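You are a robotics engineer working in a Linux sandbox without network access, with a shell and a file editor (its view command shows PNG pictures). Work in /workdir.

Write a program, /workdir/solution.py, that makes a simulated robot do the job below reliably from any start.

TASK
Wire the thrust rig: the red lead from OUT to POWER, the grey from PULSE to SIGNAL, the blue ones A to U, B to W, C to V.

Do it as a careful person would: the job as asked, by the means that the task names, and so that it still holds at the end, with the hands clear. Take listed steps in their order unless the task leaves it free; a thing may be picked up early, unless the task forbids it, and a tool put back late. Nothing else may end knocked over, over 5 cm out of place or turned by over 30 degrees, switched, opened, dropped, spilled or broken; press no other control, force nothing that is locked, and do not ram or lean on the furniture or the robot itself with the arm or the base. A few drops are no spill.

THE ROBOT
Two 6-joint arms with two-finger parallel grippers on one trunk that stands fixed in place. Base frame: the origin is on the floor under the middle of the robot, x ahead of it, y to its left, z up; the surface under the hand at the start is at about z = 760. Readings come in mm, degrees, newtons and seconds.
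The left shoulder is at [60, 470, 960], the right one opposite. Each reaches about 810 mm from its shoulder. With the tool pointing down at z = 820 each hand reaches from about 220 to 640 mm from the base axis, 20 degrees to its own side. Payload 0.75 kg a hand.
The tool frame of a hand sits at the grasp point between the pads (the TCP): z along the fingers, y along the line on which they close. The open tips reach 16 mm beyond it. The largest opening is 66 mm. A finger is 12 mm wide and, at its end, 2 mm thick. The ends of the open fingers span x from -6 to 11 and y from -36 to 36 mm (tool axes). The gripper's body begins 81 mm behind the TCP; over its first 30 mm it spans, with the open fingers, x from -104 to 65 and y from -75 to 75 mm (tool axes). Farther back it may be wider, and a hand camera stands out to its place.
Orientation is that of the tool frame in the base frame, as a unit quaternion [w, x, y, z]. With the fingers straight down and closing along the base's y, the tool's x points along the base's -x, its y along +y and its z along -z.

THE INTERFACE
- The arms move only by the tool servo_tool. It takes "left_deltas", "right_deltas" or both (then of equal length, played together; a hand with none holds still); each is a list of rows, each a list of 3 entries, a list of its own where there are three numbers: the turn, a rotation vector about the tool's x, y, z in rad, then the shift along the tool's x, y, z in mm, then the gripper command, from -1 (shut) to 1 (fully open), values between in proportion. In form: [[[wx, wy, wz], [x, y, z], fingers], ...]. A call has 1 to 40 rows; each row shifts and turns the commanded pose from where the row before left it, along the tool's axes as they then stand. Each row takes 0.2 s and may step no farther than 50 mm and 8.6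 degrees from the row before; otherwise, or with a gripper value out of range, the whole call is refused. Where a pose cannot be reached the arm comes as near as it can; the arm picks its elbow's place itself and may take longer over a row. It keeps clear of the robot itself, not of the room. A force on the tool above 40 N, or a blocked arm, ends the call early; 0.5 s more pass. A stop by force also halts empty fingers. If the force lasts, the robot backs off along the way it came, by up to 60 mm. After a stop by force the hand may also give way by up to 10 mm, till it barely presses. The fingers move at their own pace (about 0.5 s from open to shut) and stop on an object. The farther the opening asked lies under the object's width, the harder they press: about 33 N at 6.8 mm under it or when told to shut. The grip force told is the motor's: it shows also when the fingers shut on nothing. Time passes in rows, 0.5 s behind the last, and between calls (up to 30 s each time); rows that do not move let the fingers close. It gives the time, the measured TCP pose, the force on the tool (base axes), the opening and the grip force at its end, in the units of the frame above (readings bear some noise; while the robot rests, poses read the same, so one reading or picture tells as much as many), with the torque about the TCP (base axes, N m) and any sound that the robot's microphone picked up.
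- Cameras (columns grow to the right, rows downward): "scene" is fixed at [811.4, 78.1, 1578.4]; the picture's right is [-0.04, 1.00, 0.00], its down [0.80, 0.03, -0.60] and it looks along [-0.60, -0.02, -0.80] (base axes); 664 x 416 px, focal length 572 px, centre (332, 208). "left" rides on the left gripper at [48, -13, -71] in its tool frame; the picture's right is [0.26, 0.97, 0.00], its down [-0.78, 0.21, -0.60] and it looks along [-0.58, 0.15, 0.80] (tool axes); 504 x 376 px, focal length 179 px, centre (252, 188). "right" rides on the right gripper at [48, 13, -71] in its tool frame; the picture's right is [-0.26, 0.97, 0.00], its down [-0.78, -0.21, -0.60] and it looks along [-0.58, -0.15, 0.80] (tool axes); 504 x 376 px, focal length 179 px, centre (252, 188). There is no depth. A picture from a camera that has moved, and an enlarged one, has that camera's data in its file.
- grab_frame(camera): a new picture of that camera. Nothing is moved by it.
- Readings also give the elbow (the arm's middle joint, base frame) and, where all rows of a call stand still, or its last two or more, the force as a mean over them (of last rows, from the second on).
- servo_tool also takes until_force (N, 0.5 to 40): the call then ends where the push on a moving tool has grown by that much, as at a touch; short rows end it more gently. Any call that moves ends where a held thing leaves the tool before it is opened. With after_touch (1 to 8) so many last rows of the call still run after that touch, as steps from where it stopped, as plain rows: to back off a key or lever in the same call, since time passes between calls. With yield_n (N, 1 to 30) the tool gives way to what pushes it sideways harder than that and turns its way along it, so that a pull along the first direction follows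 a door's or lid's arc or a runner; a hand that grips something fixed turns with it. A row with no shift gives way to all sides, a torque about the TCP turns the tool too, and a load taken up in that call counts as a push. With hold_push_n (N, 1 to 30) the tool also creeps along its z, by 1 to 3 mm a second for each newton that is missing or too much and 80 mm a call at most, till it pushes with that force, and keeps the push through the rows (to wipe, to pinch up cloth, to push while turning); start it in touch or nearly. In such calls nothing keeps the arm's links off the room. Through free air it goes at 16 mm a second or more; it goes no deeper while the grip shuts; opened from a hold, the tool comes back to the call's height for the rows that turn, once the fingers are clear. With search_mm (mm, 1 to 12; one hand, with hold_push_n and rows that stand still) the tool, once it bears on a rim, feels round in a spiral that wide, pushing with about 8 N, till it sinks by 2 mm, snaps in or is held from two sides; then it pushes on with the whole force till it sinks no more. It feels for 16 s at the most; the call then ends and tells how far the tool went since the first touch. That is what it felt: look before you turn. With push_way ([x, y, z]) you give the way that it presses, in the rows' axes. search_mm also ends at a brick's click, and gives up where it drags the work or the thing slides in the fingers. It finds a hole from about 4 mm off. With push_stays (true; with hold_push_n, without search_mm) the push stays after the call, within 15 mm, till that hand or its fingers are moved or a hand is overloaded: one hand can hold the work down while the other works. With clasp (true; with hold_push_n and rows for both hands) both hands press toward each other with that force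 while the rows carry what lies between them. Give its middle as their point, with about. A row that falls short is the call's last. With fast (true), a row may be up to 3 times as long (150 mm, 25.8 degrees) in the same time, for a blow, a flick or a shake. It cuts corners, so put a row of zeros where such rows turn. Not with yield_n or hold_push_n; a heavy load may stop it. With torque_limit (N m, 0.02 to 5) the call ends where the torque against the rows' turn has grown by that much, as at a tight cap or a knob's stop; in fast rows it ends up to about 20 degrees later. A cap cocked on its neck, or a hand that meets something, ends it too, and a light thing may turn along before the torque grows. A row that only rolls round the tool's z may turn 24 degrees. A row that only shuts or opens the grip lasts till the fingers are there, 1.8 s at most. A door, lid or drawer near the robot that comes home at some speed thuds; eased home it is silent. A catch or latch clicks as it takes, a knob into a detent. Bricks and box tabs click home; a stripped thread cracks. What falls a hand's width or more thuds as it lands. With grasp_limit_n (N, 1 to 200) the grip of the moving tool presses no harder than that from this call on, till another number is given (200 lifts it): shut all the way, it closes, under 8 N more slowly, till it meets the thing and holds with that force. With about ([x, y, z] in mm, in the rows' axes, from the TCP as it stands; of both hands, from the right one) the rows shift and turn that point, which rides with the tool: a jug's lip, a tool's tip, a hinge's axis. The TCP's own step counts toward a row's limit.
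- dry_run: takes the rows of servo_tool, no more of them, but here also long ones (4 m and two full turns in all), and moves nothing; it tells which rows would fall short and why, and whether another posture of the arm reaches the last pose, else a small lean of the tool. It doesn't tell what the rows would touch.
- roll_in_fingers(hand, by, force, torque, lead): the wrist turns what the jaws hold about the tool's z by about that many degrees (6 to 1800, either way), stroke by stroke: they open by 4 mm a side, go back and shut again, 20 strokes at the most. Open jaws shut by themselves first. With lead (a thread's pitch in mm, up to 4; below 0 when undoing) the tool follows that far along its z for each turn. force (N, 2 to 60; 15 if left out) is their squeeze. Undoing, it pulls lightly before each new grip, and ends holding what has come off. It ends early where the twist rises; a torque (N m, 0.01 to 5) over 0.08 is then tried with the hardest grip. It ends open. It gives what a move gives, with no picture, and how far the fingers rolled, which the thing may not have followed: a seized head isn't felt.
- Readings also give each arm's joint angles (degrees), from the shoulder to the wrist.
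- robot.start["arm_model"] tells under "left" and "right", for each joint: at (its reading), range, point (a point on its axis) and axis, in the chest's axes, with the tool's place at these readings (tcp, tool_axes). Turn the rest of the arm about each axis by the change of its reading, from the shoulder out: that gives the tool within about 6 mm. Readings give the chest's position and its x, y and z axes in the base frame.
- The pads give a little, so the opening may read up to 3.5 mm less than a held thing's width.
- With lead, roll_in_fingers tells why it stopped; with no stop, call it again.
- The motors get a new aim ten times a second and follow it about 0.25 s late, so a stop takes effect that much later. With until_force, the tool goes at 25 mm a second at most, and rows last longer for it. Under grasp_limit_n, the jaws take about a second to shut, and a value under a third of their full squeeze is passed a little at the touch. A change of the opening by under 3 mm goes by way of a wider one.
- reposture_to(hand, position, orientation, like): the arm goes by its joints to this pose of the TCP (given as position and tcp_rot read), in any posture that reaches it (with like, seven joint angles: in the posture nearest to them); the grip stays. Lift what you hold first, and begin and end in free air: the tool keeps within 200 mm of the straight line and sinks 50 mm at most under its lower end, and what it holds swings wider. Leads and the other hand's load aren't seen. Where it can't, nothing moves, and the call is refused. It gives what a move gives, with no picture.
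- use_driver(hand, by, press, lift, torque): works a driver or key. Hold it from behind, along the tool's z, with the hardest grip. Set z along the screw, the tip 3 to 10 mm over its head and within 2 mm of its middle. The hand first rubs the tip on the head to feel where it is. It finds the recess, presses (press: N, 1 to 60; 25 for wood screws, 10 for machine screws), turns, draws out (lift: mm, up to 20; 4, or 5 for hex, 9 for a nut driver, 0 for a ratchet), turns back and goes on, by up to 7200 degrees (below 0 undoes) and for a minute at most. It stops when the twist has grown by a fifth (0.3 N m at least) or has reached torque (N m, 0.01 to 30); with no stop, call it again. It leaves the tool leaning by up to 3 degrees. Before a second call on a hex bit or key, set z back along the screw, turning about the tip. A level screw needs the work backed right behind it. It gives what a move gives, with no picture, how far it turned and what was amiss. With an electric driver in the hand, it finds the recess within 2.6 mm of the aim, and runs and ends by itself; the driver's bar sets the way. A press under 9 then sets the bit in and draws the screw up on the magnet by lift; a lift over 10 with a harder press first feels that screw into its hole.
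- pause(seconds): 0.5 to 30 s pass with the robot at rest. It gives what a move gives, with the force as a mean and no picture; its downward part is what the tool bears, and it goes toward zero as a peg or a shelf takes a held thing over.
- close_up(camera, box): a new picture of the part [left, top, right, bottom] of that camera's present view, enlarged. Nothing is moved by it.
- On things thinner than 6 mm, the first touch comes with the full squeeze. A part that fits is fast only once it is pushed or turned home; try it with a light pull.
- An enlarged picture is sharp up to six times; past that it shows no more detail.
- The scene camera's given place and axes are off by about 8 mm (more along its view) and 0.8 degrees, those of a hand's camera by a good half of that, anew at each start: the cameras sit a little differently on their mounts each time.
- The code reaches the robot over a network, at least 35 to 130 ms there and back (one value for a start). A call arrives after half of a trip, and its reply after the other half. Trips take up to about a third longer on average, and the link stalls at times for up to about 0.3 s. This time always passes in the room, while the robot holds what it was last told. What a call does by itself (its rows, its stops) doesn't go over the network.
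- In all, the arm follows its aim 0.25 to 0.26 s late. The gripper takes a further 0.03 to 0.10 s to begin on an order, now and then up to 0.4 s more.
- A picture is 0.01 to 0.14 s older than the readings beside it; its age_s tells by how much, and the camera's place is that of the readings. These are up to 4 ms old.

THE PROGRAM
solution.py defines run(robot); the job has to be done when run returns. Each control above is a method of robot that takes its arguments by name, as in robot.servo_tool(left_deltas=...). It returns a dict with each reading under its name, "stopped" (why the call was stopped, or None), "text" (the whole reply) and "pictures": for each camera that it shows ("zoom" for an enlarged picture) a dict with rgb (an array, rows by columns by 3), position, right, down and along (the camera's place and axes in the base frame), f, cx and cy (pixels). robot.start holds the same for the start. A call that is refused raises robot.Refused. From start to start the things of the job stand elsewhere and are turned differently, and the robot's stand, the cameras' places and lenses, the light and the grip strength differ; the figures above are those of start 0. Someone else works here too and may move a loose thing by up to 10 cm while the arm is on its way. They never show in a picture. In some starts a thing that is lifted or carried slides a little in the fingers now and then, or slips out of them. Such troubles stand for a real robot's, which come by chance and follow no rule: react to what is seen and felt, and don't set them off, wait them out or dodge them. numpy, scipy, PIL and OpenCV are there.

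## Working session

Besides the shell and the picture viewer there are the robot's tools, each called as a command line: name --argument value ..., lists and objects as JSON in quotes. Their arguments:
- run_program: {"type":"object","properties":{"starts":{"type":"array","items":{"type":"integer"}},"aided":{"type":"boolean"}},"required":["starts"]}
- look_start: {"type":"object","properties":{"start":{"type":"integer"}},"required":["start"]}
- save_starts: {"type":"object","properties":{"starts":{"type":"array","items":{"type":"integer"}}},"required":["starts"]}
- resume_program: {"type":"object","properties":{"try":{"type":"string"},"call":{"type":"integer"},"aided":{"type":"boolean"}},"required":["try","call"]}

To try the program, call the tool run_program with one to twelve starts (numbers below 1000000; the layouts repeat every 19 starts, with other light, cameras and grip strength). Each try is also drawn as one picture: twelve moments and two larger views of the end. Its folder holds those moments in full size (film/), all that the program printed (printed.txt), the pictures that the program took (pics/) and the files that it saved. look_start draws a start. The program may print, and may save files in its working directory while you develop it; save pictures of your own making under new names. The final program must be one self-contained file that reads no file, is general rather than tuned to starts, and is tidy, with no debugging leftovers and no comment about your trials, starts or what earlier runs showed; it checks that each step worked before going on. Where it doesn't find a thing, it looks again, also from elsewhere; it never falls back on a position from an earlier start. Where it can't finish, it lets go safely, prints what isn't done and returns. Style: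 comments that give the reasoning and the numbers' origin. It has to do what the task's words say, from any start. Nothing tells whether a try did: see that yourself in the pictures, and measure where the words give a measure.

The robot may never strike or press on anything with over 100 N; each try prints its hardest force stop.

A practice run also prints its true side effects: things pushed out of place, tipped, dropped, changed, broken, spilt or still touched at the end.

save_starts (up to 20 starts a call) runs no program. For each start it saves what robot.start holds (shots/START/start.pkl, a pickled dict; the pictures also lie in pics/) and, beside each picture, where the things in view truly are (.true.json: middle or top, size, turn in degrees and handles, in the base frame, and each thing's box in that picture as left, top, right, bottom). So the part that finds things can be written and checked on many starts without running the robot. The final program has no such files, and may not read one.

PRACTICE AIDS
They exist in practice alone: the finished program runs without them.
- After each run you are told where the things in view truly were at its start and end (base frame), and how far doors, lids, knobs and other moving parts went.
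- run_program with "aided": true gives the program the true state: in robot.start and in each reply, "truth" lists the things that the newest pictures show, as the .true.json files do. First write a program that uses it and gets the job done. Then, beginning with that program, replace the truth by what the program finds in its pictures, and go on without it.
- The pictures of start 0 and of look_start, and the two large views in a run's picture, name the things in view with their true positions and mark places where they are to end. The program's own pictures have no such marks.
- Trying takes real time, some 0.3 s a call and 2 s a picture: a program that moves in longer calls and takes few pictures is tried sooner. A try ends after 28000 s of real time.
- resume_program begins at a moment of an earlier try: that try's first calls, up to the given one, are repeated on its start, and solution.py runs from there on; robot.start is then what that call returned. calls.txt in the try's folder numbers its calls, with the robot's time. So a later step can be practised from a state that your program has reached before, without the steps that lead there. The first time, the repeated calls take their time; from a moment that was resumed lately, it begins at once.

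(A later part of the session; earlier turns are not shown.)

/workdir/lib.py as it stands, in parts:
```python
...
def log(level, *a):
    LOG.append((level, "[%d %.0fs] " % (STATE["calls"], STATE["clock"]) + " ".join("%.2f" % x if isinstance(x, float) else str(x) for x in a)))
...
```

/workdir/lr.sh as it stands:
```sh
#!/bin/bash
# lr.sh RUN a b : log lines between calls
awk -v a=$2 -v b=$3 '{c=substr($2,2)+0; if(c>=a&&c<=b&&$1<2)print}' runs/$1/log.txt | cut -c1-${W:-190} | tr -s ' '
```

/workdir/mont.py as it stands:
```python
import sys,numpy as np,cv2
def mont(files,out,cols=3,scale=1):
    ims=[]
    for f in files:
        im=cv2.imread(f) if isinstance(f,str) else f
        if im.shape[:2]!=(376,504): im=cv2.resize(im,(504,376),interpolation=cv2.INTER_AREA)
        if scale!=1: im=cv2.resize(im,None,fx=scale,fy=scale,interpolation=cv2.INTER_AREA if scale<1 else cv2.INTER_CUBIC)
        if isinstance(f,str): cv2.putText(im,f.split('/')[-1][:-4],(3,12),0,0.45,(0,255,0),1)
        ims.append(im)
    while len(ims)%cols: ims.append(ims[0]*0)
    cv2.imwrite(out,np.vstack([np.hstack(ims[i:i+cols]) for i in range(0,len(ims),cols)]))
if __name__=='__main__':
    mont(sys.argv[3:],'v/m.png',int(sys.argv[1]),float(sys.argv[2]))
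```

run_program --starts '[85,86,87,88,89,90,91,92,93,94,95,96]'

```text
start 85: the program ran to its end; ended at 1112 s after 805 calls; force stops 0; side effects: none; picture: runs/025_start85/film.png
truly, at the start (base frame, mm): red rig lead middle [441.0, 85.0, 762.0]; red rig plug middle [388.0, 168.0, 766.0], turned 143.0 degrees; red rig plug middle [421.0, 190.0, 766.0], turned 118.0 degrees; grey rig lead middle [295.0, 105.0, 762.0]; grey rig plug middle [304.0, 211.0, 766.0], turned 56.0 degrees; grey rig plug middle [343.0, 200.0, 766.0], turned 84.0 degrees; blue rig lead middle [406.0, -37.0, 762.0]; blue rig plug middle [362.0, 59.0, 766.0], turned 88.0 degrees; blue rig plug middle [401.0, 68.0, 766.0], turned 116.0 degrees; blue rig lead middle [402.0, -259.0, 762.0]; blue rig plug middle [390.0, -154.0, 766.0], turned 70.0 degrees; blue rig plug middle [430.0, -157.0, 766.0], turned 98.0 degrees; blue rig lead middle [294.0, -312.0, 762.0]; blue rig plug middle [323.0, -210.0, 766.0], turned 32.0 degrees; blue rig plug middle [359.0, -229.0, 766.0], turned 47.0 degrees; transmitter bind button middle [674.0, 107.0, 802.0], slid to -0.0 (shut 0.0, open 2.0)
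truly, at the end (base frame, mm): red rig lead middle [370.0, 161.0, 778.0]; red rig plug middle [462.0, 235.0, 796.0], turned -146.0 degrees; red rig plug middle [462.0, 74.0, 796.0], turned -96.0 degrees; grey rig lead middle [363.0, 89.0, 779.0]; grey rig plug middle [463.0, 145.0, 796.0], turned -9.0 degrees; grey rig plug middle [464.0, 32.0, 796.0], turned -91.0 degrees; blue rig lead middle [367.0, -85.0, 778.0]; blue rig plug middle [463.0, -10.0, 796.0], turned 91.0 degrees; blue rig plug middle [462.0, -161.0, 796.0], turned 153.0 degrees; blue rig lead middle [363.0, -150.0, 779.0]; blue rig plug middle [463.0, -94.0, 796.0], turned 101.0 degrees; blue rig plug middle [463.0, -205.0, 796.0], turned 143.0 degrees; blue rig lead middle [374.0, -150.0, 780.0]; blue rig plug middle [462.0, -52.0, 796.0], turned 91.0 degrees; blue rig plug middle [463.0, -249.0, 796.0], turned 14.0 degrees; motor arm middle [383.0, -554.0, 754.0], turned 2.0 degrees
truly, parts that move: transmitter bind button slides from 0 (shut) to 2 (open) mm: -0 at the start, -0 to -0 on the way, -0 at the end; fourth motor turns from 0 (shut) to 360 (open) degrees: 0 at the start, 0 to 0 on the way, 0 at the end
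All five leads are wired.

start 86: the program ran to its end; ended at 1038 s after 805 calls; force stops 0; side effects: none; picture: runs/025_start86/film.png
truly, at the start (base frame, mm): red rig lead middle [332.0, 237.0, 762.0]; red rig plug middle [335.0, 341.0, 766.0], turned 79.0 degrees; red rig plug middle [374.0, 332.0, 766.0], turned -23.0 degrees; grey rig lead middle [343.0, 313.0, 768.0]; grey rig plug middle [270.0, 389.0, 766.0], turned 154.0 degrees; grey rig plug middle [307.0, 405.0, 766.0], turned -7.0 degrees; blue rig lead middle [347.0, 35.0, 762.0]; blue rig plug middle [337.0, 140.0, 766.0], turned 67.0 degrees; blue rig plug middle [377.0, 136.0, 766.0], turned 99.0 degrees; blue rig lead middle [300.0, -114.0, 762.0]; blue rig plug middle [259.0, -17.0, 766.0], turned 87.0 degrees; blue rig plug middle [298.0, -9.0, 766.0], turned 113.0 degrees; blue rig lead middle [293.0, -183.0, 763.0]; blue rig plug middle [251.0, -86.0, 766.0], turned 32.0 degrees; blue rig plug middle [290.0, -77.0, 766.0], turned -54.0 degrees; sponge middle [575.0, 25.0, 769.0]
truly, at the end (base frame, mm): red rig lead middle [319.0, 204.0, 779.0]; red rig plug middle [411.0, 285.0, 796.0], turned -157.0 degrees; red rig plug middle [412.0, 124.0, 796.0], turned -108.0 degrees; grey rig lead middle [317.0, 127.0, 780.0]; grey rig plug middle [414.0, 195.0, 796.0], turned 139.0 degrees; grey rig plug middle [414.0, 82.0, 796.0], turned 80.0 degrees; blue rig lead middle [317.0, -35.0, 779.0]; blue rig plug middle [413.0, 40.0, 796.0], turned 117.0 degrees; blue rig plug middle [413.0, -111.0, 796.0], turned 172.0 degrees; blue rig lead middle [313.0, -99.0, 780.0]; blue rig plug middle [413.0, -44.0, 796.0], turned 96.0 degrees; blue rig plug middle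 [413.0, -155.0, 796.0], turned 175.0 degrees; blue rig lead middle [324.0, -100.0, 781.0]; blue rig plug middle [412.0, -2.0, 796.0], turned 91.0 degrees; blue rig plug middle [413.0, -199.0, 796.0], turned 143.0 degrees; motor arm middle [333.0, -504.0, 754.0], turned 2.0 degrees
truly, parts that move: transmitter bind button slides from 0 (shut) to 2 (open) mm: -0 at the start, -0 to -0 on the way, -0 at the end; fourth motor turns from 0 (shut) to 360 (open) degrees: 0 at the start, 0 to 0 on the way, 0 at the end
All five leads are wired.

start 87: the program ran to its end; ended at 1214 s after 895 calls; force stops 1, the hardest at 40 N; side effects: none; picture: runs/025_start87/film.png
truly, at the start (base frame, mm): red rig lead middle [440.0, 274.0, 762.0]; red rig plug middle [407.0, 369.0, 766.0], turned -92.0 degrees; red rig plug middle [442.0, 380.0, 766.0], turned 91.0 degrees; grey rig lead middle [369.0, 254.0, 762.0]; grey rig plug middle [323.0, 358.0, 766.0], turned 102.0 degrees; grey rig plug middle [371.0, 354.0, 766.0], turned -161.0 degrees; blue rig lead middle [386.0, 50.0, 762.0]; blue rig plug middle [324.0, 135.0, 766.0], turned 98.0 degrees; blue rig plug middle [360.0, 152.0, 766.0], turned 130.0 degrees; blue rig lead middle [312.0, -79.0, 762.0]; blue rig plug middle [321.0, 26.0, 766.0], turned 58.0 degrees; blue rig plug middle [359.0, 16.0, 766.0], turned 87.0 degrees; blue rig lead middle [347.0, -170.0, 763.0]; blue rig plug middle [324.0, -68.0, 767.0], turned -88.0 degrees; blue rig plug middle [364.0, -66.0, 766.0], turned 121.0 degrees; sponge middle [625.0, 75.0, 769.0]
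truly, at the end (base frame, mm): red rig lead middle [369.0, 254.0, 779.0]; red rig plug middle [462.0, 335.0, 796.0], turned 148.0 degrees; red rig plug middle [461.0, 174.0, 796.0], turned 178.0 degrees; grey rig lead middle [364.0, 189.0, 779.0]; grey rig plug middle [464.0, 245.0, 796.0], turned -134.0 degrees; grey rig plug middle [464.0, 132.0, 796.0], turned -109.0 degrees; blue rig lead middle [367.0, 15.0, 778.0]; blue rig plug middle [463.0, 90.0, 796.0], turned -107.0 degrees; blue rig plug middle [462.0, -61.0, 796.0], turned 93.0 degrees; blue rig lead middle [374.0, -52.0, 781.0]; blue rig plug middle [463.0, 48.0, 796.0], turned -91.0 degrees; blue rig plug middle [463.0, -149.0, 796.0], turned 122.0 degrees; blue rig lead middle [363.0, -50.0, 781.0]; blue rig plug middle [463.0, 6.0, 796.0], turned 91.0 degrees; blue rig plug middle [463.0, -105.0, 796.0], turned -152.0 degrees; motor arm middle [383.0, -454.0, 754.0], turned 2.0 degrees
truly, parts that move: transmitter bind button slides from 0 (shut) to 2 (open) mm: -0 at the start, -0 to -0 on the way, -0 at the end; fourth motor turns from 0 (shut) to 360 (open) degrees: 0 at the start, 0 to 0 on the way, 0 at the end
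All five leads are wired.

start 88: the program ran to its end; ended at 1052 s after 813 calls; force stops 0; side effects: none; picture: runs/025_start88/film.png
truly, at the start (base frame, mm): red rig lead middle [367.0, 164.0, 762.0]; red rig plug middle [390.0, 265.0, 766.0], turned 86.0 degrees; red rig plug middle [426.0, 249.0, 766.0], turned 54.0 degrees; grey rig lead middle [246.0, 69.0, 762.0]; grey rig plug middle [249.0, 175.0, 766.0], turned 61.0 degrees; grey rig plug middle [288.0, 167.0, 766.0], turned 89.0 degrees; blue rig lead middle [314.0, -167.0, 762.0]; blue rig plug middle [350.0, -68.0, 766.0], turned 44.0 degrees; blue rig plug middle [384.0, -88.0, 766.0], turned 72.0 degrees; blue rig lead middle [387.0, -327.0, 762.0]; blue rig plug middle [346.0, -230.0, 766.0], turned 99.0 degrees; blue rig plug middle [385.0, -221.0, 766.0], turned 106.0 degrees; blue rig lead middle [304.0, -301.0, 762.0]; blue rig plug middle [256.0, -207.0, 766.0], turned 91.0 degrees; blue rig plug middle [295.0, -196.0, 766.0], turned 118.0 degrees; transmitter bind button middle [624.0, 7.0, 802.0], slid to -0.0 (shut 0.0, open 2.0)
truly, at the end (base frame, mm): red rig lead middle [318.0, 57.0, 778.0]; red rig plug middle [412.0, 135.0, 796.0], turned -113.0 degrees; red rig plug middle [410.0, -25.0, 796.0], turned -95.0 degrees; grey rig lead middle [313.0, -12.0, 780.0]; grey rig plug middle [414.0, 45.0, 796.0], turned 171.0 degrees; grey rig plug middle [414.0, -68.0, 796.0], turned -90.0 degrees; blue rig lead middle [319.0, -187.0, 784.0]; blue rig plug middle [412.0, -261.0, 796.0], turned 90.0 degrees; blue rig plug middle [413.0, -110.0, 796.0], turned 91.0 degrees; blue rig lead middle [311.0, -247.0, 792.0]; blue rig plug middle [413.0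, -194.0, 796.0], turned 140.0 degrees; blue rig plug middle [412.0, -305.0, 796.0], turned 153.0 degrees; blue rig lead middle [323.0, -250.0, 790.0]; blue rig plug middle [412.0, -152.0, 796.0], turned 102.0 degrees; blue rig plug middle [413.0, -349.0, 796.0], turned -156.0 degrees; yellow fuse middle [291.0, 652.0, 776.0], turned -85.0 degrees
truly, parts that move: transmitter bind button slides from 0 (shut) to 2 (open) mm: -0 at the start, -0 to -0 on the way, -0 at the end; fourth motor turns from 0 (shut) to 360 (open) degrees: 0 at the start, 0 to 0 on the way, 0 at the end
All five leads are wired.

start 89: the program ran to its end; ended at 1163 s after 923 calls; force stops 0; side effects: none; picture: runs/025_start89/film.png
truly, at the start (base frame, mm): red rig lead middle [410.0, 221.0, 763.0]; red rig plug middle [409.0, 292.0, 766.0], turned 121.0 degrees; red rig plug middle [443.0, 313.0, 766.0], turned 68.0 degrees; grey rig lead middle [308.0, 81.0, 762.0]; grey rig plug middle [263.0, 174.0, 766.0], turned 112.0 degrees; grey rig plug middle [300.0, 189.0, 766.0], turned 114.0 degrees; blue rig lead middle [386.0, -80.0, 762.0]; blue rig plug middle [337.0, 12.0, 766.0], turned 113.0 degrees; blue rig plug middle [375.0, 26.0, 766.0], turned 112.0 degrees; blue rig lead middle [324.0, -203.0, 767.0]; blue rig plug middle [273.0, -110.0, 766.0], turned 113.0 degrees; blue rig plug middle [312.0, -105.0, 766.0], turned 27.0 degrees; blue rig lead middle [269.0, -283.0, 762.0]; blue rig plug middle [287.0, -179.0, 766.0], turned 57.0 degrees; blue rig plug middle [325.0, -193.0, 766.0], turned 14.0 degrees; fourth propeller nut middle [555.0, 328.0, 869.0], turned -90.0 degrees
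truly, at the end (base frame, mm): red rig lead middle [339.0, 116.0, 777.0]; red rig plug middle [411.0, 24.0, 796.0], turned -100.0 degrees; red rig plug middle [412.0, 185.0, 796.0], turned -80.0 degrees; grey rig lead middle [314.0, 44.0, 778.0]; grey rig plug middle [414.0, 95.0, 796.0], turned 118.0 degrees; grey rig plug middle [414.0, -18.0, 796.0], turned -91.0 degrees; blue rig lead middle [317.0, -133.0, 778.0]; blue rig plug middle [413.0, -60.0, 796.0], turned -90.0 degrees; blue rig plug middle [413.0, -211.0, 796.0], turned 148.0 degrees; blue rig lead middle [316.0, -211.0, 781.0]; blue rig plug middle [413.0, -144.0, 796.0], turned 72.0 degrees; blue rig plug middle [412.0, -255.0, 796.0], turned 161.0 degrees; blue rig lead middle [324.0, -200.0, 780.0]; blue rig plug middle [413.0, -102.0, 796.0], turned 34.0 degrees; blue rig plug middle [413.0, -299.0, 796.0], turned 136.0 degrees; motor arm middle [333.0, -604.0, 754.0], turned 2.0 degrees
truly, parts that move: transmitter bind button slides from 0 (shut) to 2 (open) mm: -0 at the start, -0 to -0 on the way, -0 at the end; fourth motor turns from 0 (shut) to 360 (open) degrees: 0 at the start, 0 to 0 on the way, 0 at the end
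All five leads are wired.

start 90: the program ran to its end; ended at 1304 s after 979 calls; force stops 0; side effects: none; picture: runs/025_start90/film.png
truly, at the start (base frame, mm): red rig lead middle [542.0, 258.0, 811.0]; red rig plug middle [498.0, 307.0, 766.0], turned 86.0 degrees; red rig plug middle [535.0, 322.0, 766.0], turned 155.0 degrees; grey rig lead middle [421.0, 173.0, 762.0]; grey rig plug middle [356.0, 257.0, 766.0], turned 102.0 degrees; grey rig plug middle [392.0, 275.0, 766.0], turned 129.0 degrees; blue rig lead middle [448.0, -101.0, 762.0]; blue rig plug middle [389.0, -26.0, 766.0], turned 162.0 degrees; blue rig plug middle [425.0, -9.0, 766.0], turned 75.0 degrees; blue rig lead middle [474.0, -254.0, 762.0]; blue rig plug middle [444.0, -152.0, 766.0], turned 74.0 degrees; blue rig plug middle [484.0, -149.0, 766.0], turned 134.0 degrees; blue rig lead middle [343.0, -237.0, 762.0]; blue rig plug middle [367.0, -134.0, 766.0], turned 35.0 degrees; blue rig plug middle [404.0, -151.0, 766.0], turned 56.0 degrees; fourth propeller nut middle [655.0, 378.0, 869.0], turned -90.0 degrees
truly, at the end (base frame, mm): red rig lead middle [426.0, 160.0, 784.0]; red rig plug middle [512.0, 74.0, 796.0], turned -91.0 degrees; red rig plug middle [511.0, 235.0, 796.0], turned -90.0 degrees; grey rig lead middle [413.0, 89.0, 779.0]; grey rig plug middle [514.0, 145.0, 796.0], turned -151.0 degrees; grey rig plug middle [513.0, 32.0, 796.0], turned -91.0 degrees; blue rig lead middle [422.0, -82.0, 781.0]; blue rig plug middle [513.0, -10.0, 796.0], turned 91.0 degrees; blue rig plug middle [513.0, -161.0, 796.0], turned 133.0 degrees; blue rig lead middle [413.0, -150.0, 779.0]; blue rig plug middle [513.0, -94.0, 796.0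], turned 95.0 degrees; blue rig plug middle [512.0, -205.0, 796.0], turned -118.0 degrees; blue rig lead middle [424.0, -149.0, 779.0]; blue rig plug middle [512.0, -52.0, 796.0], turned 90.0 degrees; blue rig plug middle [512.0, -249.0, 796.0], turned 121.0 degrees; motor arm middle [433.0, -554.0, 754.0], turned 2.0 degrees
truly, parts that move: transmitter bind button slides from 0 (shut) to 2 (open) mm: -0 at the start, -0 to -0 on the way, -0 at the end; fourth motor turns from 0 (shut) to 360 (open) degrees: 0 at the start, 0 to 0 on the way, 0 at the end
All five leads are wired.

start 91: the program ran to its end; ended at 1071 s after 843 calls; force stops 0; side effects: none; picture: runs/025_start91/film.png
truly, at the start (base frame, mm): red rig lead middle [398.0, 187.0, 763.0]; red rig plug middle [413.0, 261.0, 767.0], turned -77.0 degrees; red rig plug middle [452.0, 269.0, 766.0], turned -10.0 degrees; grey rig lead middle [280.0, 78.0, 762.0]; grey rig plug middle [260.0, 174.0, 766.0], turned 88.0 degrees; grey rig plug middle [300.0, 170.0, 766.0], turned 41.0 degrees; blue rig lead middle [239.0, -71.0, 762.0]; blue rig plug middle [281.0, 26.0, 766.0], turned 55.0 degrees; blue rig plug middle [314.0, 4.0, 766.0], turned -5.0 degrees; blue rig lead middle [389.0, -296.0, 762.0]; blue rig plug middle [347.0, -201.0, 766.0], turned 103.0 degrees; blue rig plug middle [385.0, -190.0, 766.0], turned 108.0 degrees; blue rig lead middle [276.0, -278.0, 762.0]; blue rig plug middle [250.0, -176.0, 766.0], turned 78.0 degrees; blue rig plug middle [290.0, -174.0, 766.0], turned 105.0 degrees; sponge middle [575.0, -75.0, 769.0]
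truly, at the end (base frame, mm): red rig lead middle [335.0, 123.0, 783.0]; red rig plug middle [411.0, 185.0, 796.0], turned -172.0 degrees; red rig plug middle [411.0, 24.0, 796.0], turned -101.0 degrees; grey rig lead middle [318.0, 32.0, 777.0]; grey rig plug middle [413.0, 95.0, 796.0], turned 129.0 degrees; grey rig plug middle [414.0, -18.0, 796.0], turned -90.0 degrees; blue rig lead middle [317.0, -136.0, 778.0]; blue rig plug middle [413.0, -60.0, 796.0], turned -44.0 degrees; blue rig plug middle [413.0, -211.0, 796.0], turned 147.0 degrees; blue rig lead middle [313.0, -196.0, 780.0]; blue rig plug middle [413.0, -144.0, 796.0], turned 142.0 degrees; blue rig plug middle [412.0, -255.0, 796.0], turned 168.0 degrees; blue rig lead middle [324.0, -200.0, 781.0]; blue rig plug middle [413.0, -102.0, 796.0], turned 86.0 degrees; blue rig plug middle [412.0, -299.0, 796.0], turned 147.0 degrees; motor arm middle [333.0, -604.0, 754.0], turned 2.0 degrees
truly, parts that move: fourth motor turns from 0 (shut) to 360 (open) degrees: 0 at the start, 0 to 0 on the way, 0 at the end; transmitter bind button slides from 0 (shut) to 2 (open) mm: -0 at the start, -0 to -0 on the way, -0 at the end
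All five leads are wired.

start 92: the program ran to its end; ended at 1144 s after 820 calls; force stops 0; side effects: none; picture: runs/025_start92/film.png
truly, at the start (base frame, mm): red rig lead middle [398.0, 153.0, 762.0]; red rig plug middle [400.0, 257.0, 766.0], turned 97.0 degrees; red rig plug middle [440.0, 248.0, 766.0], turned 65.0 degrees; grey rig lead middle [331.0, 133.0, 762.0]; grey rig plug middle [317.0, 238.0, 766.0], turned 83.0 degrees; grey rig plug middle [357.0, 237.0, 766.0], turned 90.0 degrees; blue rig lead middle [377.0, -41.0, 762.0]; blue rig plug middle [349.0, 62.0, 766.0], turned 109.0 degrees; blue rig plug middle [389.0, 62.0, 766.0], turned 92.0 degrees; blue rig lead middle [450.0, -235.0, 762.0]; blue rig plug middle [390.0, -149.0, 766.0], turned 112.0 degrees; blue rig plug middle [426.0, -131.0, 766.0], turned 118.0 degrees; blue rig lead middle [331.0, -109.0, 762.0]; blue rig plug middle [306.0, -7.0, 766.0], turned 77.0 degrees; blue rig plug middle [346.0, -5.0, 766.0], turned 74.0 degrees; transmitter bind button middle [674.0, 157.0, 802.0], slid to -0.0 (shut 0.0, open 2.0)
truly, at the end (base frame, mm): red rig lead middle [369.0, 205.0, 779.0]; red rig plug middle [461.0, 285.0, 796.0], turned -128.0 degrees; red rig plug middle [461.0, 124.0, 796.0], turned -172.0 degrees; grey rig lead middle [363.0, 140.0, 779.0]; grey rig plug middle [464.0, 195.0, 796.0], turned -142.0 degrees; grey rig plug middle [463.0, 82.0, 796.0], turned -1.0 degrees; blue rig lead middle [368.0, -40.0, 779.0]; blue rig plug middle [463.0, 40.0, 796.0], turned -91.0 degrees; blue rig plug middle [463.0, -111.0, 796.0], turned -90.0 degrees; blue rig lead middle [363.0, -98.0, 780.0]; blue rig plug middle [463.0, -44.0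, 796.0], turned 89.0 degrees; blue rig plug middle [463.0, -155.0, 796.0], turned -173.0 degrees; blue rig lead middle [374.0, -99.0, 781.0]; blue rig plug middle [463.0, -2.0, 796.0], turned 91.0 degrees; blue rig plug middle [463.0, -199.0, 796.0], turned 121.0 degrees; motor arm middle [383.0, -504.0, 754.0], turned 2.0 degrees
truly, parts that move: transmitter bind button slides from 0 (shut) to 2 (open) mm: -0 at the start, -0 to -0 on the way, -0 at the end; fourth motor turns from 0 (shut) to 360 (open) degrees: 0 at the start, 0 to 0 on the way, 0 at the end
All five leads are wired.

start 93: the program ran to its end; ended at 1046 s after 808 calls; force stops 0; side effects: none; picture: runs/025_start93/film.png
truly, at the start (base frame, mm): red rig lead middle [454.0, 233.0, 763.0]; red rig plug middle [456.0, 312.0, 767.0], turned -72.0 degrees; red rig plug middle [494.0, 324.0, 766.0], turned -2.0 degrees; grey rig lead middle [322.0, 227.0, 762.0]; grey rig plug middle [303.0, 331.0, 766.0], turned 74.0 degrees; grey rig plug middle [343.0, 331.0, 766.0], turned 102.0 degrees; blue rig lead middle [379.0, -120.0, 762.0]; blue rig plug middle [398.0, -30.0, 766.0], turned 113.0 degrees; blue rig plug middle [438.0, -31.0, 766.0], turned 71.0 degrees; blue rig lead middle [442.0, -231.0, 762.0]; blue rig plug middle [395.0, -143.0, 766.0], turned 139.0 degrees; blue rig plug middle [430.0, -124.0, 766.0], turned 133.0 degrees; blue rig lead middle [333.0, -290.0, 762.0]; blue rig plug middle [302.0, -189.0, 766.0], turned 79.0 degrees; blue rig plug middle [342.0, -185.0, 766.0], turned 104.0 degrees; sponge middle [625.0, -25.0, 769.0]
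truly, at the end (base frame, mm): red rig lead middle [383.0, 158.0, 777.0]; red rig plug middle [460.0, 234.0, 795.0], turned -20.0 degrees; red rig plug middle [462.0, 74.0, 796.0], turned -78.0 degrees; grey rig lead middle [363.0, 89.0, 779.0]; grey rig plug middle [463.0, 145.0, 796.0], turned -146.0 degrees; grey rig plug middle [464.0, 32.0, 796.0], turned -91.0 degrees; blue rig lead middle [371.0, -74.0, 778.0]; blue rig plug middle [463.0, -10.0, 796.0], turned 92.0 degrees; blue rig plug middle [463.0, -161.0, 796.0], turned 110.0 degrees; blue rig lead middle [364.0, -140.0, 779.0]; blue rig plug middle [463.0, -94.0, 796.0], turned -147.0 degrees; blue rig plug middle [463.0, -205.0, 796.0], turned -158.0 degrees; blue rig lead middle [375.0, -150.0, 779.0]; blue rig plug middle [463.0, -52.0, 796.0], turned 89.0 degrees; blue rig plug middle [463.0, -249.0, 796.0], turned -79.0 degrees; motor arm middle [383.0, -554.0, 754.0], turned 2.0 degrees
truly, parts that move: transmitter bind button slides from 0 (shut) to 2 (open) mm: -0 at the start, -0 to -0 on the way, -0 at the end; fourth motor turns from 0 (shut) to 360 (open) degrees: 0 at the start, 0 to 0 on the way, 0 at the end
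All five leads are wired.

start 94: the program ran to its end; ended at 1055 s after 810 calls; force stops 0; side effects: none; picture: runs/025_start94/film.png
truly, at the start (base frame, mm): red rig lead middle [426.0, 241.0, 762.0]; red rig plug middle [406.0, 343.0, 766.0], turned 109.0 degrees; red rig plug middle [446.0, 343.0, 766.0], turned 78.0 degrees; grey rig lead middle [319.0, 184.0, 762.0]; grey rig plug middle [305.0, 290.0, 766.0], turned 72.0 degrees; grey rig plug middle [345.0, 288.0, 766.0], turned 99.0 degrees; blue rig lead middle [430.0, -110.0, 762.0]; blue rig plug middle [379.0, -17.0, 766.0], turned 93.0 degrees; blue rig plug middle [417.0, -5.0, 766.0], turned 120.0 degrees; blue rig lead middle [375.0, -283.0, 762.0]; blue rig plug middle [396.0, -179.0, 766.0], turned 52.0 degrees; blue rig plug middle [433.0, -195.0, 766.0], turned 73.0 degrees; blue rig lead middle [331.0, -218.0, 762.0]; blue rig plug middle [313.0, -114.0, 766.0], turned 73.0 degrees; blue rig plug middle [353.0, -114.0, 766.0], turned 97.0 degrees; fourth propeller nut middle [605.0, 378.0, 869.0], turned -90.0 degrees
truly, at the end (base frame, mm): red rig lead middle [369.0, 155.0, 779.0]; red rig plug middle [461.0, 235.0, 796.0], turned 176.0 degrees; red rig plug middle [461.0, 74.0, 796.0], turned -163.0 degrees; grey rig lead middle [364.0, 88.0, 778.0]; grey rig plug middle [464.0, 145.0, 796.0], turned 63.0 degrees; grey rig plug middle [464.0, 32.0, 796.0], turned -92.0 degrees; blue rig lead middle [367.0, -85.0, 779.0]; blue rig plug middle [463.0, -10.0, 796.0], turned 91.0 degrees; blue rig plug middle [463.0, -161.0, 796.0], turned -110.0 degrees; blue rig lead middle [363.0, -149.0, 780.0]; blue rig plug middle [463.0, -94.0, 796.0],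 turned 105.0 degrees; blue rig plug middle [463.0, -205.0, 796.0], turned 140.0 degrees; blue rig lead middle [374.0, -150.0, 780.0]; blue rig plug middle [463.0, -52.0, 796.0], turned 84.0 degrees; blue rig plug middle [463.0, -249.0, 796.0], turned -110.0 degrees; motor arm middle [383.0, -554.0, 754.0], turned 2.0 degrees
truly, parts that move: transmitter bind button slides from 0 (shut) to 2 (open) mm: -0 at the start, -0 to -0 on the way, -0 at the end; fourth motor turns from 0 (shut) to 360 (open) degrees: 0 at the start, 0 to 0 on the way, 0 at the end
All five leads are wired.

start 95: the program ran to its end; ended at 1127 s after 803 calls; force stops 0; side effects: none; picture: runs/025_start95/film.png
truly, at the start (base frame, mm): red rig lead middle [377.0, 275.0, 762.0]; red rig plug middle [345.0, 374.0, 766.0], turned 116.0 degrees; red rig plug middle [385.0, 379.0, 766.0], turned 84.0 degrees; grey rig lead middle [315.0, 238.0, 762.0]; grey rig plug middle [262.0, 330.0, 766.0], turned 94.0 degrees; grey rig plug middle [300.0, 343.0, 766.0], turned 121.0 degrees; blue rig lead middle [336.0, 7.0, 762.0]; blue rig plug middle [278.0, 96.0, 766.0], turned 97.0 degrees; blue rig plug middle [315.0, 111.0, 766.0], turned 125.0 degrees; blue rig lead middle [395.0, -219.0, 762.0]; blue rig plug middle [356.0, -124.0, 766.0], turned 82.0 degrees; blue rig plug middle [380.0, -114.0, 766.0], turned 126.0 degrees; blue rig lead middle [315.0, -192.0, 762.0]; blue rig plug middle [256.0, -101.0, 766.0], turned 105.0 degrees; blue rig plug middle [295.0, -92.0, 766.0], turned -155.0 degrees; sponge middle [575.0, 25.0, 769.0]
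truly, at the end (base frame, mm): red rig lead middle [319.0, 204.0, 779.0]; red rig plug middle [411.0, 285.0, 796.0], turned 174.0 degrees; red rig plug middle [411.0, 124.0, 796.0], turned -134.0 degrees; grey rig lead middle [313.0, 140.0, 778.0]; grey rig plug middle [414.0, 195.0, 796.0], turned -58.0 degrees; grey rig plug middle [413.0, 82.0, 796.0], turned 102.0 degrees; blue rig lead middle [317.0, -35.0, 778.0]; blue rig plug middle [412.0, 40.0, 796.0], turned -79.0 degrees; blue rig plug middle [413.0, -111.0, 796.0], turned -174.0 degrees; blue rig lead middle [313.0, -99.0, 780.0]; blue rig plug middle [413.0, -44.0, 796.0], turned 95.0 degrees; blue rig plug middle [413.0, -155.0, 796.0], turned 149.0 degrees; blue rig lead middle [324.0, -99.0, 781.0]; blue rig plug middle [413.0, -2.0, 796.0], turned 90.0 degrees; blue rig plug middle [413.0, -199.0, 796.0], turned 131.0 degrees; motor arm middle [333.0, -504.0, 754.0], turned 2.0 degrees
truly, parts that move: transmitter bind button slides from 0 (shut) to 2 (open) mm: -0 at the start, -0 to -0 on the way, -0 at the end; fourth motor turns from 0 (shut) to 360 (open) degrees: 0 at the start, 0 to 0 on the way, 0 at the end
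All five leads are wired.

start 96: the program ran to its end; ended at 999 s after 803 calls; force stops 0; side effects: none; picture: runs/025_start96/film.png
truly, at the start (base frame, mm): red rig lead middle [453.0, 235.0, 762.0]; red rig plug middle [429.0, 325.0, 766.0], turned 127.0 degrees; red rig plug middle [466.0, 340.0, 766.0], turned 64.0 degrees; grey rig lead middle [351.0, 248.0, 762.0]; grey rig plug middle [327.0, 351.0, 766.0], turned 77.0 degrees; grey rig plug middle [367.0, 353.0, 766.0], turned 104.0 degrees; blue rig lead middle [369.0, -82.0, 762.0]; blue rig plug middle [342.0, 20.0, 766.0], turned 78.0 degrees; blue rig plug middle [382.0, 23.0, 766.0], turned 106.0 degrees; blue rig lead middle [436.0, -269.0, 762.0]; blue rig plug middle [398.0, -171.0, 766.0], turned 84.0 degrees; blue rig plug middle [438.0, -164.0, 766.0], turned 112.0 degrees; blue rig lead middle [310.0, -231.0, 762.0]; blue rig plug middle [297.0, -127.0, 766.0], turned 71.0 degrees; blue rig plug middle [337.0, -129.0, 766.0], turned 99.0 degrees; sponge middle [625.0, -25.0, 769.0]
truly, at the end (base frame, mm): red rig lead middle [373.0, 165.0, 778.0]; red rig plug middle [462.0, 235.0, 796.0], turned -64.0 degrees; red rig plug middle [462.0, 74.0, 796.0], turned -99.0 degrees; grey rig lead middle [363.0, 87.0, 778.0]; grey rig plug middle [463.0, 145.0, 796.0], turned 117.0 degrees; grey rig plug middle [464.0, 32.0, 796.0], turned -88.0 degrees; blue rig lead middle [367.0, -85.0, 779.0]; blue rig plug middle [462.0, -10.0, 796.0], turned 91.0 degrees; blue rig plug middle [462.0, -161.0, 796.0], turned 114.0 degrees; blue rig lead middle [363.0, -150.0, 780.0]; blue rig plug middle [463.0, -94.0, 796.0], turned 125.0 degrees; blue rig plug middle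 [462.0, -205.0, 796.0], turned -180.0 degrees; blue rig lead middle [374.0, -150.0, 781.0]; blue rig plug middle [463.0, -52.0, 796.0], turned 94.0 degrees; blue rig plug middle [463.0, -249.0, 796.0], turned -178.0 degrees; motor arm middle [383.0, -554.0, 754.0], turned 2.0 degrees
truly, parts that move: transmitter bind button slides from 0 (shut) to 2 (open) mm: -0 at the start, -0 to -0 on the way, -0 at the end; fourth motor turns from 0 (shut) to 360 (open) degrees: 0 at the start, 0 to 0 on the way, 0 at the end
All five leads are wired.
```

```bash
cd /workdir; python3 lg.py '025*' | cut -c1-420; python3 jam.py '025*' | tail -20
```

```text
025_start85 82:lay-PULSE 119:tow-C 155:tow-B 191:tow-A 227:tow-OUT 263:POWER(-55,127)+ 313:OUT(-62,164)+ 363:SIGNAL(-162,340)+ 415:PULSE(-87,268)c1+ 465:A(-135,-43)+ 516:U(-54,-67)+ 566:B(-172,-275)+ 615:W(-91,-242)+ 665:tow-C 701:C(-102,-307)+ 752:V(-73,-283)+ END 1112s real 2346 

025_start86 82:tow-B 118:tow-C 154:tow-A 190:lay-PULSE 227:tow-OUT 263:OUT(-108,184)+ 314:POWER(-39,192)+ 365:SIGNAL(-157,352)+ 415:HARD-PULSE(-107,238)4/3/4 415:PULSE(-107,238)c4+ 465:A(-142,-46)+ 516:U(-61,-71)+ 568:B(-164,-278)+ 617:W(-84,-235)+ 667:tow-C 703:C(-96,-313)+ 754:V(-75,-282)+ END 1038s real 2053 

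025_start87 82:lay-PULSE 119:tow-C 155:tow-B 191:tow-A 227:tow-OUTc1 263:OUT(-102,185)+ 313:POWER(-43,172)+ 363:SIGNAL(-159,343) {387 REGRIP SIGNAL}+ 421:PULSE(-91,255)c2 {445 REGRIP PULSE}+ 479:A(-135,-49)+ 530:U(-39,-46)+ 582:B(-156,-272)c1 <591 the right arm does not reach [418.  40. 808.> 619:W(-95,-225)+ 669:B(-60,-47)+ 719:tow-C 755:C(-188,-286)+ 805:V(-77,-285)+ {855 PUSH V -2.91 right 0} END 1214s real 2428 

025_start88 82:lay-PULSE 119:tow-B 155:tow-OUT 191:tow-Cc1 227:OUT(-117,183)+ 277:POWER(-48,175)+ 327:SIGNAL(-151,335)+ 379:PULSE(-89,262)c1+ 429:lay-Ac2 <437 row 40 (right hand): the held thing left the> 465:U(-141,-46)c2+ 515:A(-121,-46)+ 566:B(-156,-275)+ 617:W(-78,-227) {640 REGRIP W}+ 674:tow-C 710:C(-94,-317)+ 760:V(-79,-280)+ END 1052s real 2236 

025_start89 82:tow-B 118:tow-C 154:tow-A 190:lay-PULSE 227:tow-OUT 263:HARD-OUT(-132,143)inf/2/3 301:POWER(-113,165)+ 351:HARD-OUT(-22,175)inf/6/5 386:OUT(-74,314)c3+ 437:SIGNAL(-159,337)+ 487:PULSE(-92,259)c3+ 538:A(-121,-47)+ 587:U(-56,-68)+ 639:B(-177,-275)+ 689:W(-86,-237)+ {740 PUSH W -2.87 right 0} 779:tow-C 815:C(-98,-305)c1+ 865:V(-68,-291) {888 REGRIP V}+ END 1163s real 2310 

025_start90 82:lay-PULSE 119:tow-B 155:tow-C 191:tow-A 227:HARD-POWER(16,327)inf/11/inf 265:tow-OUT 301:tow-OUT 337:HARD-OUT(-89,79)inf/9/3 372:POWER(-63,212)c1+ 424:OUT(-110,205)+ <474 a grey plug unseen> 499:SIGNAL(-162,341)+ 550:HARD-PULSE(-94,252)8/5/5 588:PULSE(-87,197)+ 641:A(-143,-71)+ 691:U(-76,-69)+ 741:B(-184,-282)+ 790:W(-89,-236)+ 841:tow-C 877:C(-93,-314)c1+ 928:V(-79,-282)+ END 1304s real 2653 

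025_start91 82:tow-B 118:tow-C 154:tow-A 190:lay-PULSE 227:tow-OUT 263:OUT(-116,159)c1+ 313:POWER(-64,184)+ 363:SIGNAL(-139,372)+ 413:HARD-PULSE(-104,248)13/12/4 448:PULSE(-38,192)c1+ 498:U(-93,-43)+ 548:A(-144,-35)+ 597:B(-168,-280)+ 647:W(-73,-233)+ 698:tow-C 734:C(-89,-320)+ 784:V(-76,-283) {808 REGRIP V}+ END 1071s real 2191 

025_start92 82:tow-B 118:tow-C 154:lay-PULSE 191:tow-A 227:POWER(-31,203)c2+ 278:OUT(-74,211)+ 330:SIGNAL(-153,336)+ 380:HARD-PULSE(-90,250)4/3/5 380:PULSE(-90,250)c4+ 429:A(-141,-49)c1+ 479:U(-53,-71)+ 531:B(-173,-279)+ 583:W(-81,-237) {607 REGRIP W}+ 642:tow-C 678:C(-91,-317)+ {729 PUSH PULSE -2.72 left 0} 768:V(-78,-294)+ END 1144s real 2292 

025_start93 82:lay-PULSE 119:tow-B 155:tow-C 191:tow-OUTc2 227:OUT(-93,143)+ 277:POWER(-60,184)+ 328:SIGNAL(-156,339)+ 378:HARD-PULSE(-84,259)6/3/4 416:PULSE(-104,222)c2+ 467:U(-31,-26)c2+ 518:A(-75,-29)+ 568:B(-164,-277)+ 618:W(-74,-228)+ 669:tow-C 705:C(-91,-319)+ 755:V(-87,-282)+ END 1046s real 2169 

025_start94 82:lay-PULSE 119:tow-C 155:tow-B 191:tow-Ac1 227:tow-OUT 263:OUT(-105,183)+ 314:POWER(-40,184)+ 363:SIGNAL(-152,336)+ 413:PULSE(-90,256)c2+ 462:A(-120,-55)+ 512:U(-60,-76)+ 563:B(-170,-276)+ 613:W(-82,-238) {636 REGRIP W}+ 671:tow-C 707:C(-101,-307)+ 758:V(-74,-280)+ END 1054s real 2246 

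025_start95 82:tow-B 118:tow-A 154:lay-PULSE 191:tow-OUT 227:tow-C 263:OUT(-99,189)+ 315:POWER(-37,184)+ 364:SIGNAL(-159,337)+ 414:PULSE(-89,256)c2+ 465:A(-134,-47)+ 517:U(-42,-52)+ 567:B(-151,-269)+ 617:W(-79,-236)+ 667:tow-C 703:C(-91,-315)+ 752:V(-76,-291)+ END 1127s real 2227 

025_start96 82:tow-B 118:tow-C 154:tow-A 190:lay-PULSE 227:tow-OUT 263:OUT(-107,179)+ 314:POWER(-54,174)+ 365:SIGNAL(-162,340)+ 416:PULSE(-85,262)c2+ 465:A(-146,-52)+ 515:U(-52,-57)+ 565:B(-172,-282)+ 617:W(-78,-234)+ 667:tow-C 703:C(-97,-314)+ 753:V(-76,-285)+ END 999s real 2061 

        OUT     POWER   PULSE   SIGNAL  A       U       B       W       C       V      
025/85  2       2       1       3       2       2       1       2       2       3      
025/86  3       2       1       1       2       3       1       2       2       2      
025/87  2       1       4       4       2       2       2       2       2       1      
025/88  2       1       1       2       2       2       2       4       2       3      
025/89  2       2       1       1       1       2       1       3       2       4      
025/90  2       2       3       3       2       2       1       2       3       2      
025/91  2       1       2       2       1       2       1       3       2       4      
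025/92  3       2       1       1       2       2       2       5       2       3      
025/93  2       2       2       2       2       2       2       2       2       2      
025/94  3       1       1       2       2       3       2       5       1       3      
025/95  3       1       2       2       3       2       1       2       1       2      
025/96  2       2       1       2       2       2       2       2       2       1      
```

```bash
cd /workdir && grep -h "regrip\|REGRIP" runs/025*/log.txt | cut -c1-110; grep "SURVEY" runs/025_start93/log.txt | grep -o "rOUT([^ ]*" | tr '\n' ' '; echo; grep "SURVEY" runs/025_start88/log.txt | grep -o "rPOWER([^ ]*" | tr '\n' ' '; ls runs/025_start93
```

```text
0 [387 529s] REGRIP SIGNAL
1 [389 532s] regrip by [-0.19  0.37 -1.83] [ 0.3  -3.46 -0.11]
1 [390 533s] regrip off [ 0.45 -0.77 -0.62] [0.07 0.05 0.12]
0 [445 609s] REGRIP PULSE
1 [447 612s] regrip by [-0.01 -0.72 -6.33] [-1.02 -2.68  1.99]
1 [448 613s] regrip off [0.46 0.99 0.36] [-0.08  0.21 -0.19]
0 [640 834s] REGRIP W
1 [642 836s] regrip by [-0.37  0.67 -1.89] [ 0.98 -1.74 -1.26]
1 [643 837s] regrip off [-2.56 -1.29 -2.27] [-0.24  0.4   0.24]
0 [888 1126s] REGRIP V
1 [890 1128s] regrip by [-1.85  0.3  -1.93] [ 0.68 -1.66 -1.89]
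1 [891 1129s] regrip off [-1.02 -0.78 -1.17] [-0.47  0.39  0.15]
0 [808 1033s] REGRIP V
1 [810 1035s] regrip by [ 2.2   0.62 -1.63] [ 0.85 -3.31 -1.41]
1 [811 1036s] regrip off [-1.84 -2.07 -1.01] [-0.23  0.15 -0.08]
0 [607 851s] REGRIP W
1 [609 853s] regrip by [-0.48  0.24 -2.53] [ 0.98 -3.93 -0.28]
1 [610 854s] regrip off [-0.52 -2.51 -0.26] [-0.14  0.47 -0.31]
0 [636 822s] REGRIP W
1 [638 824s] regrip by [ 0.    0.18 -2.72] [ 0.72 -5.02 -1.44]
1 [639 826s] regrip off [-1.57  0.99 -2.86] [-0.49  0.39 -0.03]
rOUT(-13,244,37.2|1 rOUT(-13,244,37.0|1 rOUT(-13,244,37.0|1 rOUT(-12,243,35.4|4 rOUT(-12,243,35.4|4 rOUT(-12,243,35.7|4 rOUT(-12,243,35.6|4 rOUT(-11,243,35.4|4 rOUT(-12,243,35.5|4 rOUT(-12,243,35.7|4 rOUT(-12,243,35.3|4 rOUT(-12,243,35.7|4 
rPOWER(-13,85,34.7|-4 rPOWER(-13,85,34.7|-4 rPOWER(-13,84,34.7|-4 rPOWER(-13,84,34.7|-4 rPOWER(-13,85,34.4|-4 rPOWER(-13,84,34.5|-4 rPOWER(-13,85,34.5|-4 rPOWER(-13,85,35.0|-4 rPOWER(-13,85,34.5|-4 rPOWER(-13,85,34.6|-4 rPOWER(-13,85,34.8|-4 calls.txt
film
film.png
keep.pkl
log.txt
pics
printed.txt
solution.py
```

```bash
cd /workdir && W=150 ./lr.sh 025_start88 277 327 | grep -v "moved"; grep -h "REPLY" runs/025_start93/log.txt | cut -c1-100; grep -h "heard" runs/025*/log.txt | grep -v "'snap'}" | cut -c1-200; cat gp.py
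```

```text
0 [277 339s] SURVEY m84 rss341 rOUT(-12,244,35.9|0 s0.62 L312/32) r(-48,175,6.5|-15 s0.72 L312/32) g(-151,335,6.5|-87 s0.66 L312/25) g(-78,340,6.5|-89
0 [277 339s] PLUG POWER [-48.42 175.64] cost 0.00 left pitch 20 open 26 pad [-13. -2.] lean 0 roll -21
1 [279 350s] hover [-0.53 0.4 -0.58] 5.92 [2.28 1.84] 0.96
1 [281 352s] hover [-0.19 0.47 -1.13] 5.37 [2.49 3.14] 0.96
1 [282 354s] down [ 0.06 -0.18 -0.35]
0 [284 356s] width 12.10
1 [288 362s] held [ 0.43 0.43 -0.11] [ 0.02 0.83 -0.35] 0.93 12.10
1 [290 365s] advance [-8.5 0. 0. ] 0 -> [-7.59 0.16 -0.86] [ 1.02 -1.41 -0.77] [-7. 12. 3.1] 
1 [291 366s] advance [-5 0 0] 0 -> [-4.93 0.8 -0.43] [ 1.05 -1.6 -0.93] [-10.5 14.9 4.1] 
1 [292 366s] pin [-0.01 -0.21 0.29] [np.float64(7.475773872989921), np.float64(0.019720264718116262)]
1 [293 368s] advance [-3. 0. 0.] 0 -> [-2.89 -0.12 0.5 ] [ 1. -1.69 -1.02] [-7.8 12.2 3.1] 
1 [294 369s] advance [-1.2 0. 0. ] 0 -> [-1.97 -0.17 -0.51] [ 1. -1.71 -0.95] [-9.1 14.2 4.2] 
1 [295 371s] advance [4. 0. 0.] 0 -> [ 1.79 -0.4 0.41] [ 0.99 -1.99 -0.78] [-12.7 17. 4.6] 
1 [296 378s] advance [6. 0. 1.] 0 -> [ 3.3 -1.08 -0.6 ] [ 1.08 -1.99 -0.87] [ 10.1 -19.3 -5. ] wiggle
1 [297 380s] advance [8. 0. 0.] 0 -> [ 3.39 -1.21 -0.53] [ 0.89 -1.77 -0.39] [-14.1 17.8 4. ] 
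1 [298 382s] advance [9.5 0. 0. ] 0 -> [ 4.08 -1.27 -0.4 ] [ 0.66 -1.51 0.1 ] [-14.8 18.6 4.2] 
1 [299 384s] REPLY None {'heard': 'snap'}
1 [299 384s] advance [11.5 0. 0. ] 17 -> [ 8.82 -0.66 -0.33] [ 0.81 -1.89 -1.43] [-11. -9.7 -4.8] snap
0 [299 384s] SEATED POWER 0
0 [327 401s] SURVEY m82 rss358 rOUT(-12,245,35.9|0 s0.60 L313/20) rPOWER(-13,85,34.7|-4 s0.63 L313/20) g(-151,335,6.5|-87 s0.67 L313/20) g(-78,340,6.5
1 [327 401s] first end 1.79
0 [327 401s] PLUG SIGNAL [-151.49 335.42] cost 0.00 left pitch 20 open 26 pad [-13. -2.] lean 0 roll -28
1 [249 323s] REPLY None {'heard': 'snap'}
1 [300 388s] REPLY None {'heard': 'snap'}
1 [350 451s] REPLY None {'heard': 'snap'}
1 [439 568s] REPLY None {'heard': 'snap'}
1 [490 637s] REPLY None {'heard': 'snap'}
1 [540 697s] REPLY None {'heard': 'snap'}
1 [590 764s] REPLY None {'heard': 'snap'}
1 [641 832s] REPLY None {'heard': 'snap'}
1 [727 943s] REPLY None {'heard': 'snap'}
1 [779 1014s] REPLY None {'heard': 'snap'}
"""gp.py pattern n : gaps of the seated plugs in the last n surveys"""
import sys
from viz import *
from multiprocessing import Pool
def one(run):
    K,arms,rig=scene(run);out=[]
    for s in K['survey'][-int(sys.argv[2]):]:
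        for v in s['views']:v.locate()
        S=Survey.__new__(Survey);S.rig=rig;S.views=s['views']
        masks={v:behind_fingers(v,2.0) for v in S.views}
        S.hidden=lambda view, points: ((pixel_values(masks[view], view.project(points)) > 0)| behind_boxes(rig.local(view.place), rig.local(points) - [3, 0, 0]))
        o=[]
        for n in SOCKETS:
            if n not in s['filled']:o.append(' '*14);continue
            fits=[S.fit(Plug(SOCKETS[n][0],rig.socket(n)-g*rig.axes[:,0],along_frame(rig.axes[:,0],r*DEG)),[4,.7,.7,15,1,1]) for r in(-30,0,30) for g in (0,6)]
            f=max(fits,key=lambda p:p.support);o.append('%5.1f/%3d/%.2f'%(rig.local(f.place)[0],turn_vector(rig.axes.T@f.axes)[0]/DEG,f.support))
        out.append(run[-2:]+' %4d '%s['call']+' '.join(o))
    return '\n'.join(out)
with Pool(2) as p:print('\n'.join(p.map(one,sorted(glob.glob('runs/'+sys.argv[1])),1)))
```

```bash
cd /workdir && cat > st.py <<'EOF'
"""st.py glob: seated plugs in surveys that are off (heading, z, x)"""
import sys,glob,re,collections
import numpy as np
allv=[]
for r in sorted(glob.glob('runs/'+sys.argv[1])):
    d=collections.defaultdict(list)
    for l in open(r+'/log.txt'):
        if 'SURVEY' in l:
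            for m in re.finditer(r'[rgb]([A-Z]+)\((-?\d+),(-?\d+),([\d.]+)\|(-?\d+) s([\d.]+)',l):
                d[m[1]].append([float(m[k]) for k in (2,3,4,5,6)])
    for n,v in d.items():
        v=np.array(v);allv.append(v)
        if (abs(v[:,3])>=3).sum()>=1: print(r[5:],n,'head',v[:,3].astype(int),'z',v[:,2])
v=np.vstack(allv);print(collections.Counter(v[:,3]))
EOF
python3 st.py '02[345]*'
```

```text
023_start61 POWER head [-4 -4 -3 -4 -3 -3 -3 -4 -4 -4 -3] z [34.  34.1 33.8 33.9 33.8 34.1 34.2 33.9 33.9 34.1 33.9]
023_start67 B head [3 2 2 2 2] z [36.8 36.6 36.8 36.9 36.7]
024_start74 OUT head [-1  0  0  3  3  3  3  3  3  3  3  3  3] z [35.9 36.4 36.1 36.4 36.4 36.3 36.2 36.6 36.3 36.1 36.3 36.6 36.2]
024_start80 POWER head [-2 -3 -3 -3 -3 -3 -3 -2 -2 -3 -2 -2 -3 -2] z [35.9 35.8 35.8 35.7 35.9 35.7 35.5 35.7 35.7 35.7 36.  35.6 35.9 35.6]
025_start88 POWER head [-4 -4 -4 -4 -4 -4 -4 -4 -4 -4 -4] z [34.7 34.7 34.7 34.7 34.4 34.5 34.5 35.  34.5 34.6 34.8]
025_start92 OUT head [-2 -3 -1 -2 -2 -3 -2 -2 -2 -2 -2] z [36.4 36.3 36.7 36.4 36.4 36.4 36.7 36.7 36.4 36.6 36.5]
025_start93 OUT head [1 1 1 4 4 4 4 4 4 4 4 4] z [37.2 37.  37.  35.4 35.4 35.7 35.6 35.4 35.5 35.7 35.3 35.7]
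Counter({np.float64(0.0): 1686, np.float64(1.0): 380, np.float64(-1.0): 304, np.float64(2.0): 66, np.float64(-2.0): 37, np.float64(-4.0): 17, np.float64(-3.0): 15, np.float64(3.0): 11, np.float64(4.0): 9})
```

```bash
cd /workdir && cat viz.py | head -60; python3 gp.py '025_start93' 2; python3 gp.py '025_start88' 2; python3 gp.py '023_start61' 2; ls runs/025_start93/pics | tail -5; ls runs/025_start93/film
```

```text
from lib import *
from mont import mont
import glob
def last(s): return sorted(glob.glob(f'runs/*_start{s}'))[-1]
def draw(v,*plugs,text=None):
    im=v.rgb[...,::-1].copy()
    for p,c in zip(plugs,itertools.cycle([(0,255,0),(0,255,255),(255,0,255)])):
        if p is None:continue
        for u in v.project(p.outline(v)[0]):
            if v.inside(u):cv2.circle(im,tuple((u*8).round().astype(int)),8,c,-1,cv2.LINE_AA,3)
        if v.inside(v.project(p.tip)):cv2.circle(im,tuple(v.project(p.tip).round().astype(int)),3,c,1)
    if text:cv2.putText(im,str(text),(4,20),0,.7,(0,255,0),2)
    return im
def scene(run):
    K,arms=load(run);e=K['end'][-1]
    for k in arms:arms[k].errors=e['errors'][k]
    rig=Rig((arms['left'],arms['right']));rig.state=e['rig'];return K,arms,rig
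def plan(S,text=''):
    rig=S.rig;x,y=np.meshgrid(np.arange(70,-226,-1.),np.arange(500,-490,-1.),indexing='ij');G=rig.world(np.stack([x,y,x*0-31],-1))
    best=np.zeros(x.shape);im=np.zeros(x.shape+(3,))
    for v in S.views:
        px=v.project(G);w=v.inside(px)*(-unit(G-v.place)[...,2])*(pixel_values(behind_fingers(v,2),px.reshape(-1,2)).reshape(x.shape)==0);m=w>best;im[m]=v.sample(G)[m];best=np.maximum(best,w)
    im=np.ascontiguousarray(im[...,::-1].astype(np.uint8))
    P=lambda p:tuple(int(round(k)) for k in(500-rig.local(p)[1],70-rig.local(p)[0]))
    for c,pts in S.clouds.items():
        for p in pts:cv2.circle(im,P(p),1 if p[2]-rig.table>14 else 0,{'red':(255,255,255),'grey':(0,0,0),'blue':(0,255,255)}[c],-1)
    for p in S.plugs:
        cv2.arrowedLine(im,P(p.tail),P(p.tip),(0,160,0) if p.socket else (0,255,0),1,cv2.LINE_AA,tipLength=.2)
        if p.mate:cv2.line(im,P(p.middle),P(p.mate.middle),(255,0,255) if p.cable is not None else (0,0,0),1)
    cv2.putText(im,str(text),(4,20),0,.6,(0,255,0),2);return im
93  755   0.3/  8/0.66  -0.6/ 10/0.59   0.2/ 21/0.65   0.5/-24/0.62  -0.3/ 22/0.67  -0.0/ 13/0.76  -0.0/  8/0.77  -0.5/ 13/0.79                 -0.6/ -6/0.71
93  807   0.3/  8/0.63  -0.6/ -6/0.62   0.3/ -4/0.67   0.8/-25/0.58   0.1/ 34/0.72   0.1/ 12/0.77   0.1/  7/0.77  -0.1/  6/0.81   0.0/  4/0.75  -0.4/ -3/0.71
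88  760  -0.1/ 31/0.63  -0.4/ -3/0.64  -1.0/-26/0.64   0.1/-32/0.59  -0.2/ 19/0.63  -0.5/ 14/0.67  -0.7/  8/0.60   0.9/  9/0.76                  0.4/ -4/0.66
88  812   0.1/ 35/0.66  -0.1/ -4/0.61  -1.0/-26/0.62  -0.2/-33/0.59  -0.3/-14/0.73  -0.5/-20/0.67  -0.9/-22/0.59   0.5/  8/0.73   1.1/  0/0.70   0.3/ -4/0.67
61  950   1.3/ -4/0.64   1.4/-19/0.67  -1.9/-37/0.61   0.3/-36/0.57  -0.4/ 21/0.60  -0.2/ 12/0.69  -1.0/  4/0.83  -0.5/  9/0.74                 -0.1/ -4/0.69
61 1002   1.4/ -2/0.65   1.4/-17/0.71  -1.2/-37/0.62   0.7/-37/0.62  -0.5/ 24/0.62  -1.1/ 13/0.69  -1.1/  5/0.82  -0.2/ 12/0.74  -0.4/  1/0.74   0.0/ -3/0.71
855_zoom.png
856_zoom.json
856_zoom.png
857_zoom.json
857_zoom.png
00_0s.png
01_35s.png
02_60s.png
03_119s.png
04_158s.png
05_249s.png
06_311s.png
07_442s.png
08_562s.png
09_797s.png
10_932s.png
11_1046s.png
```

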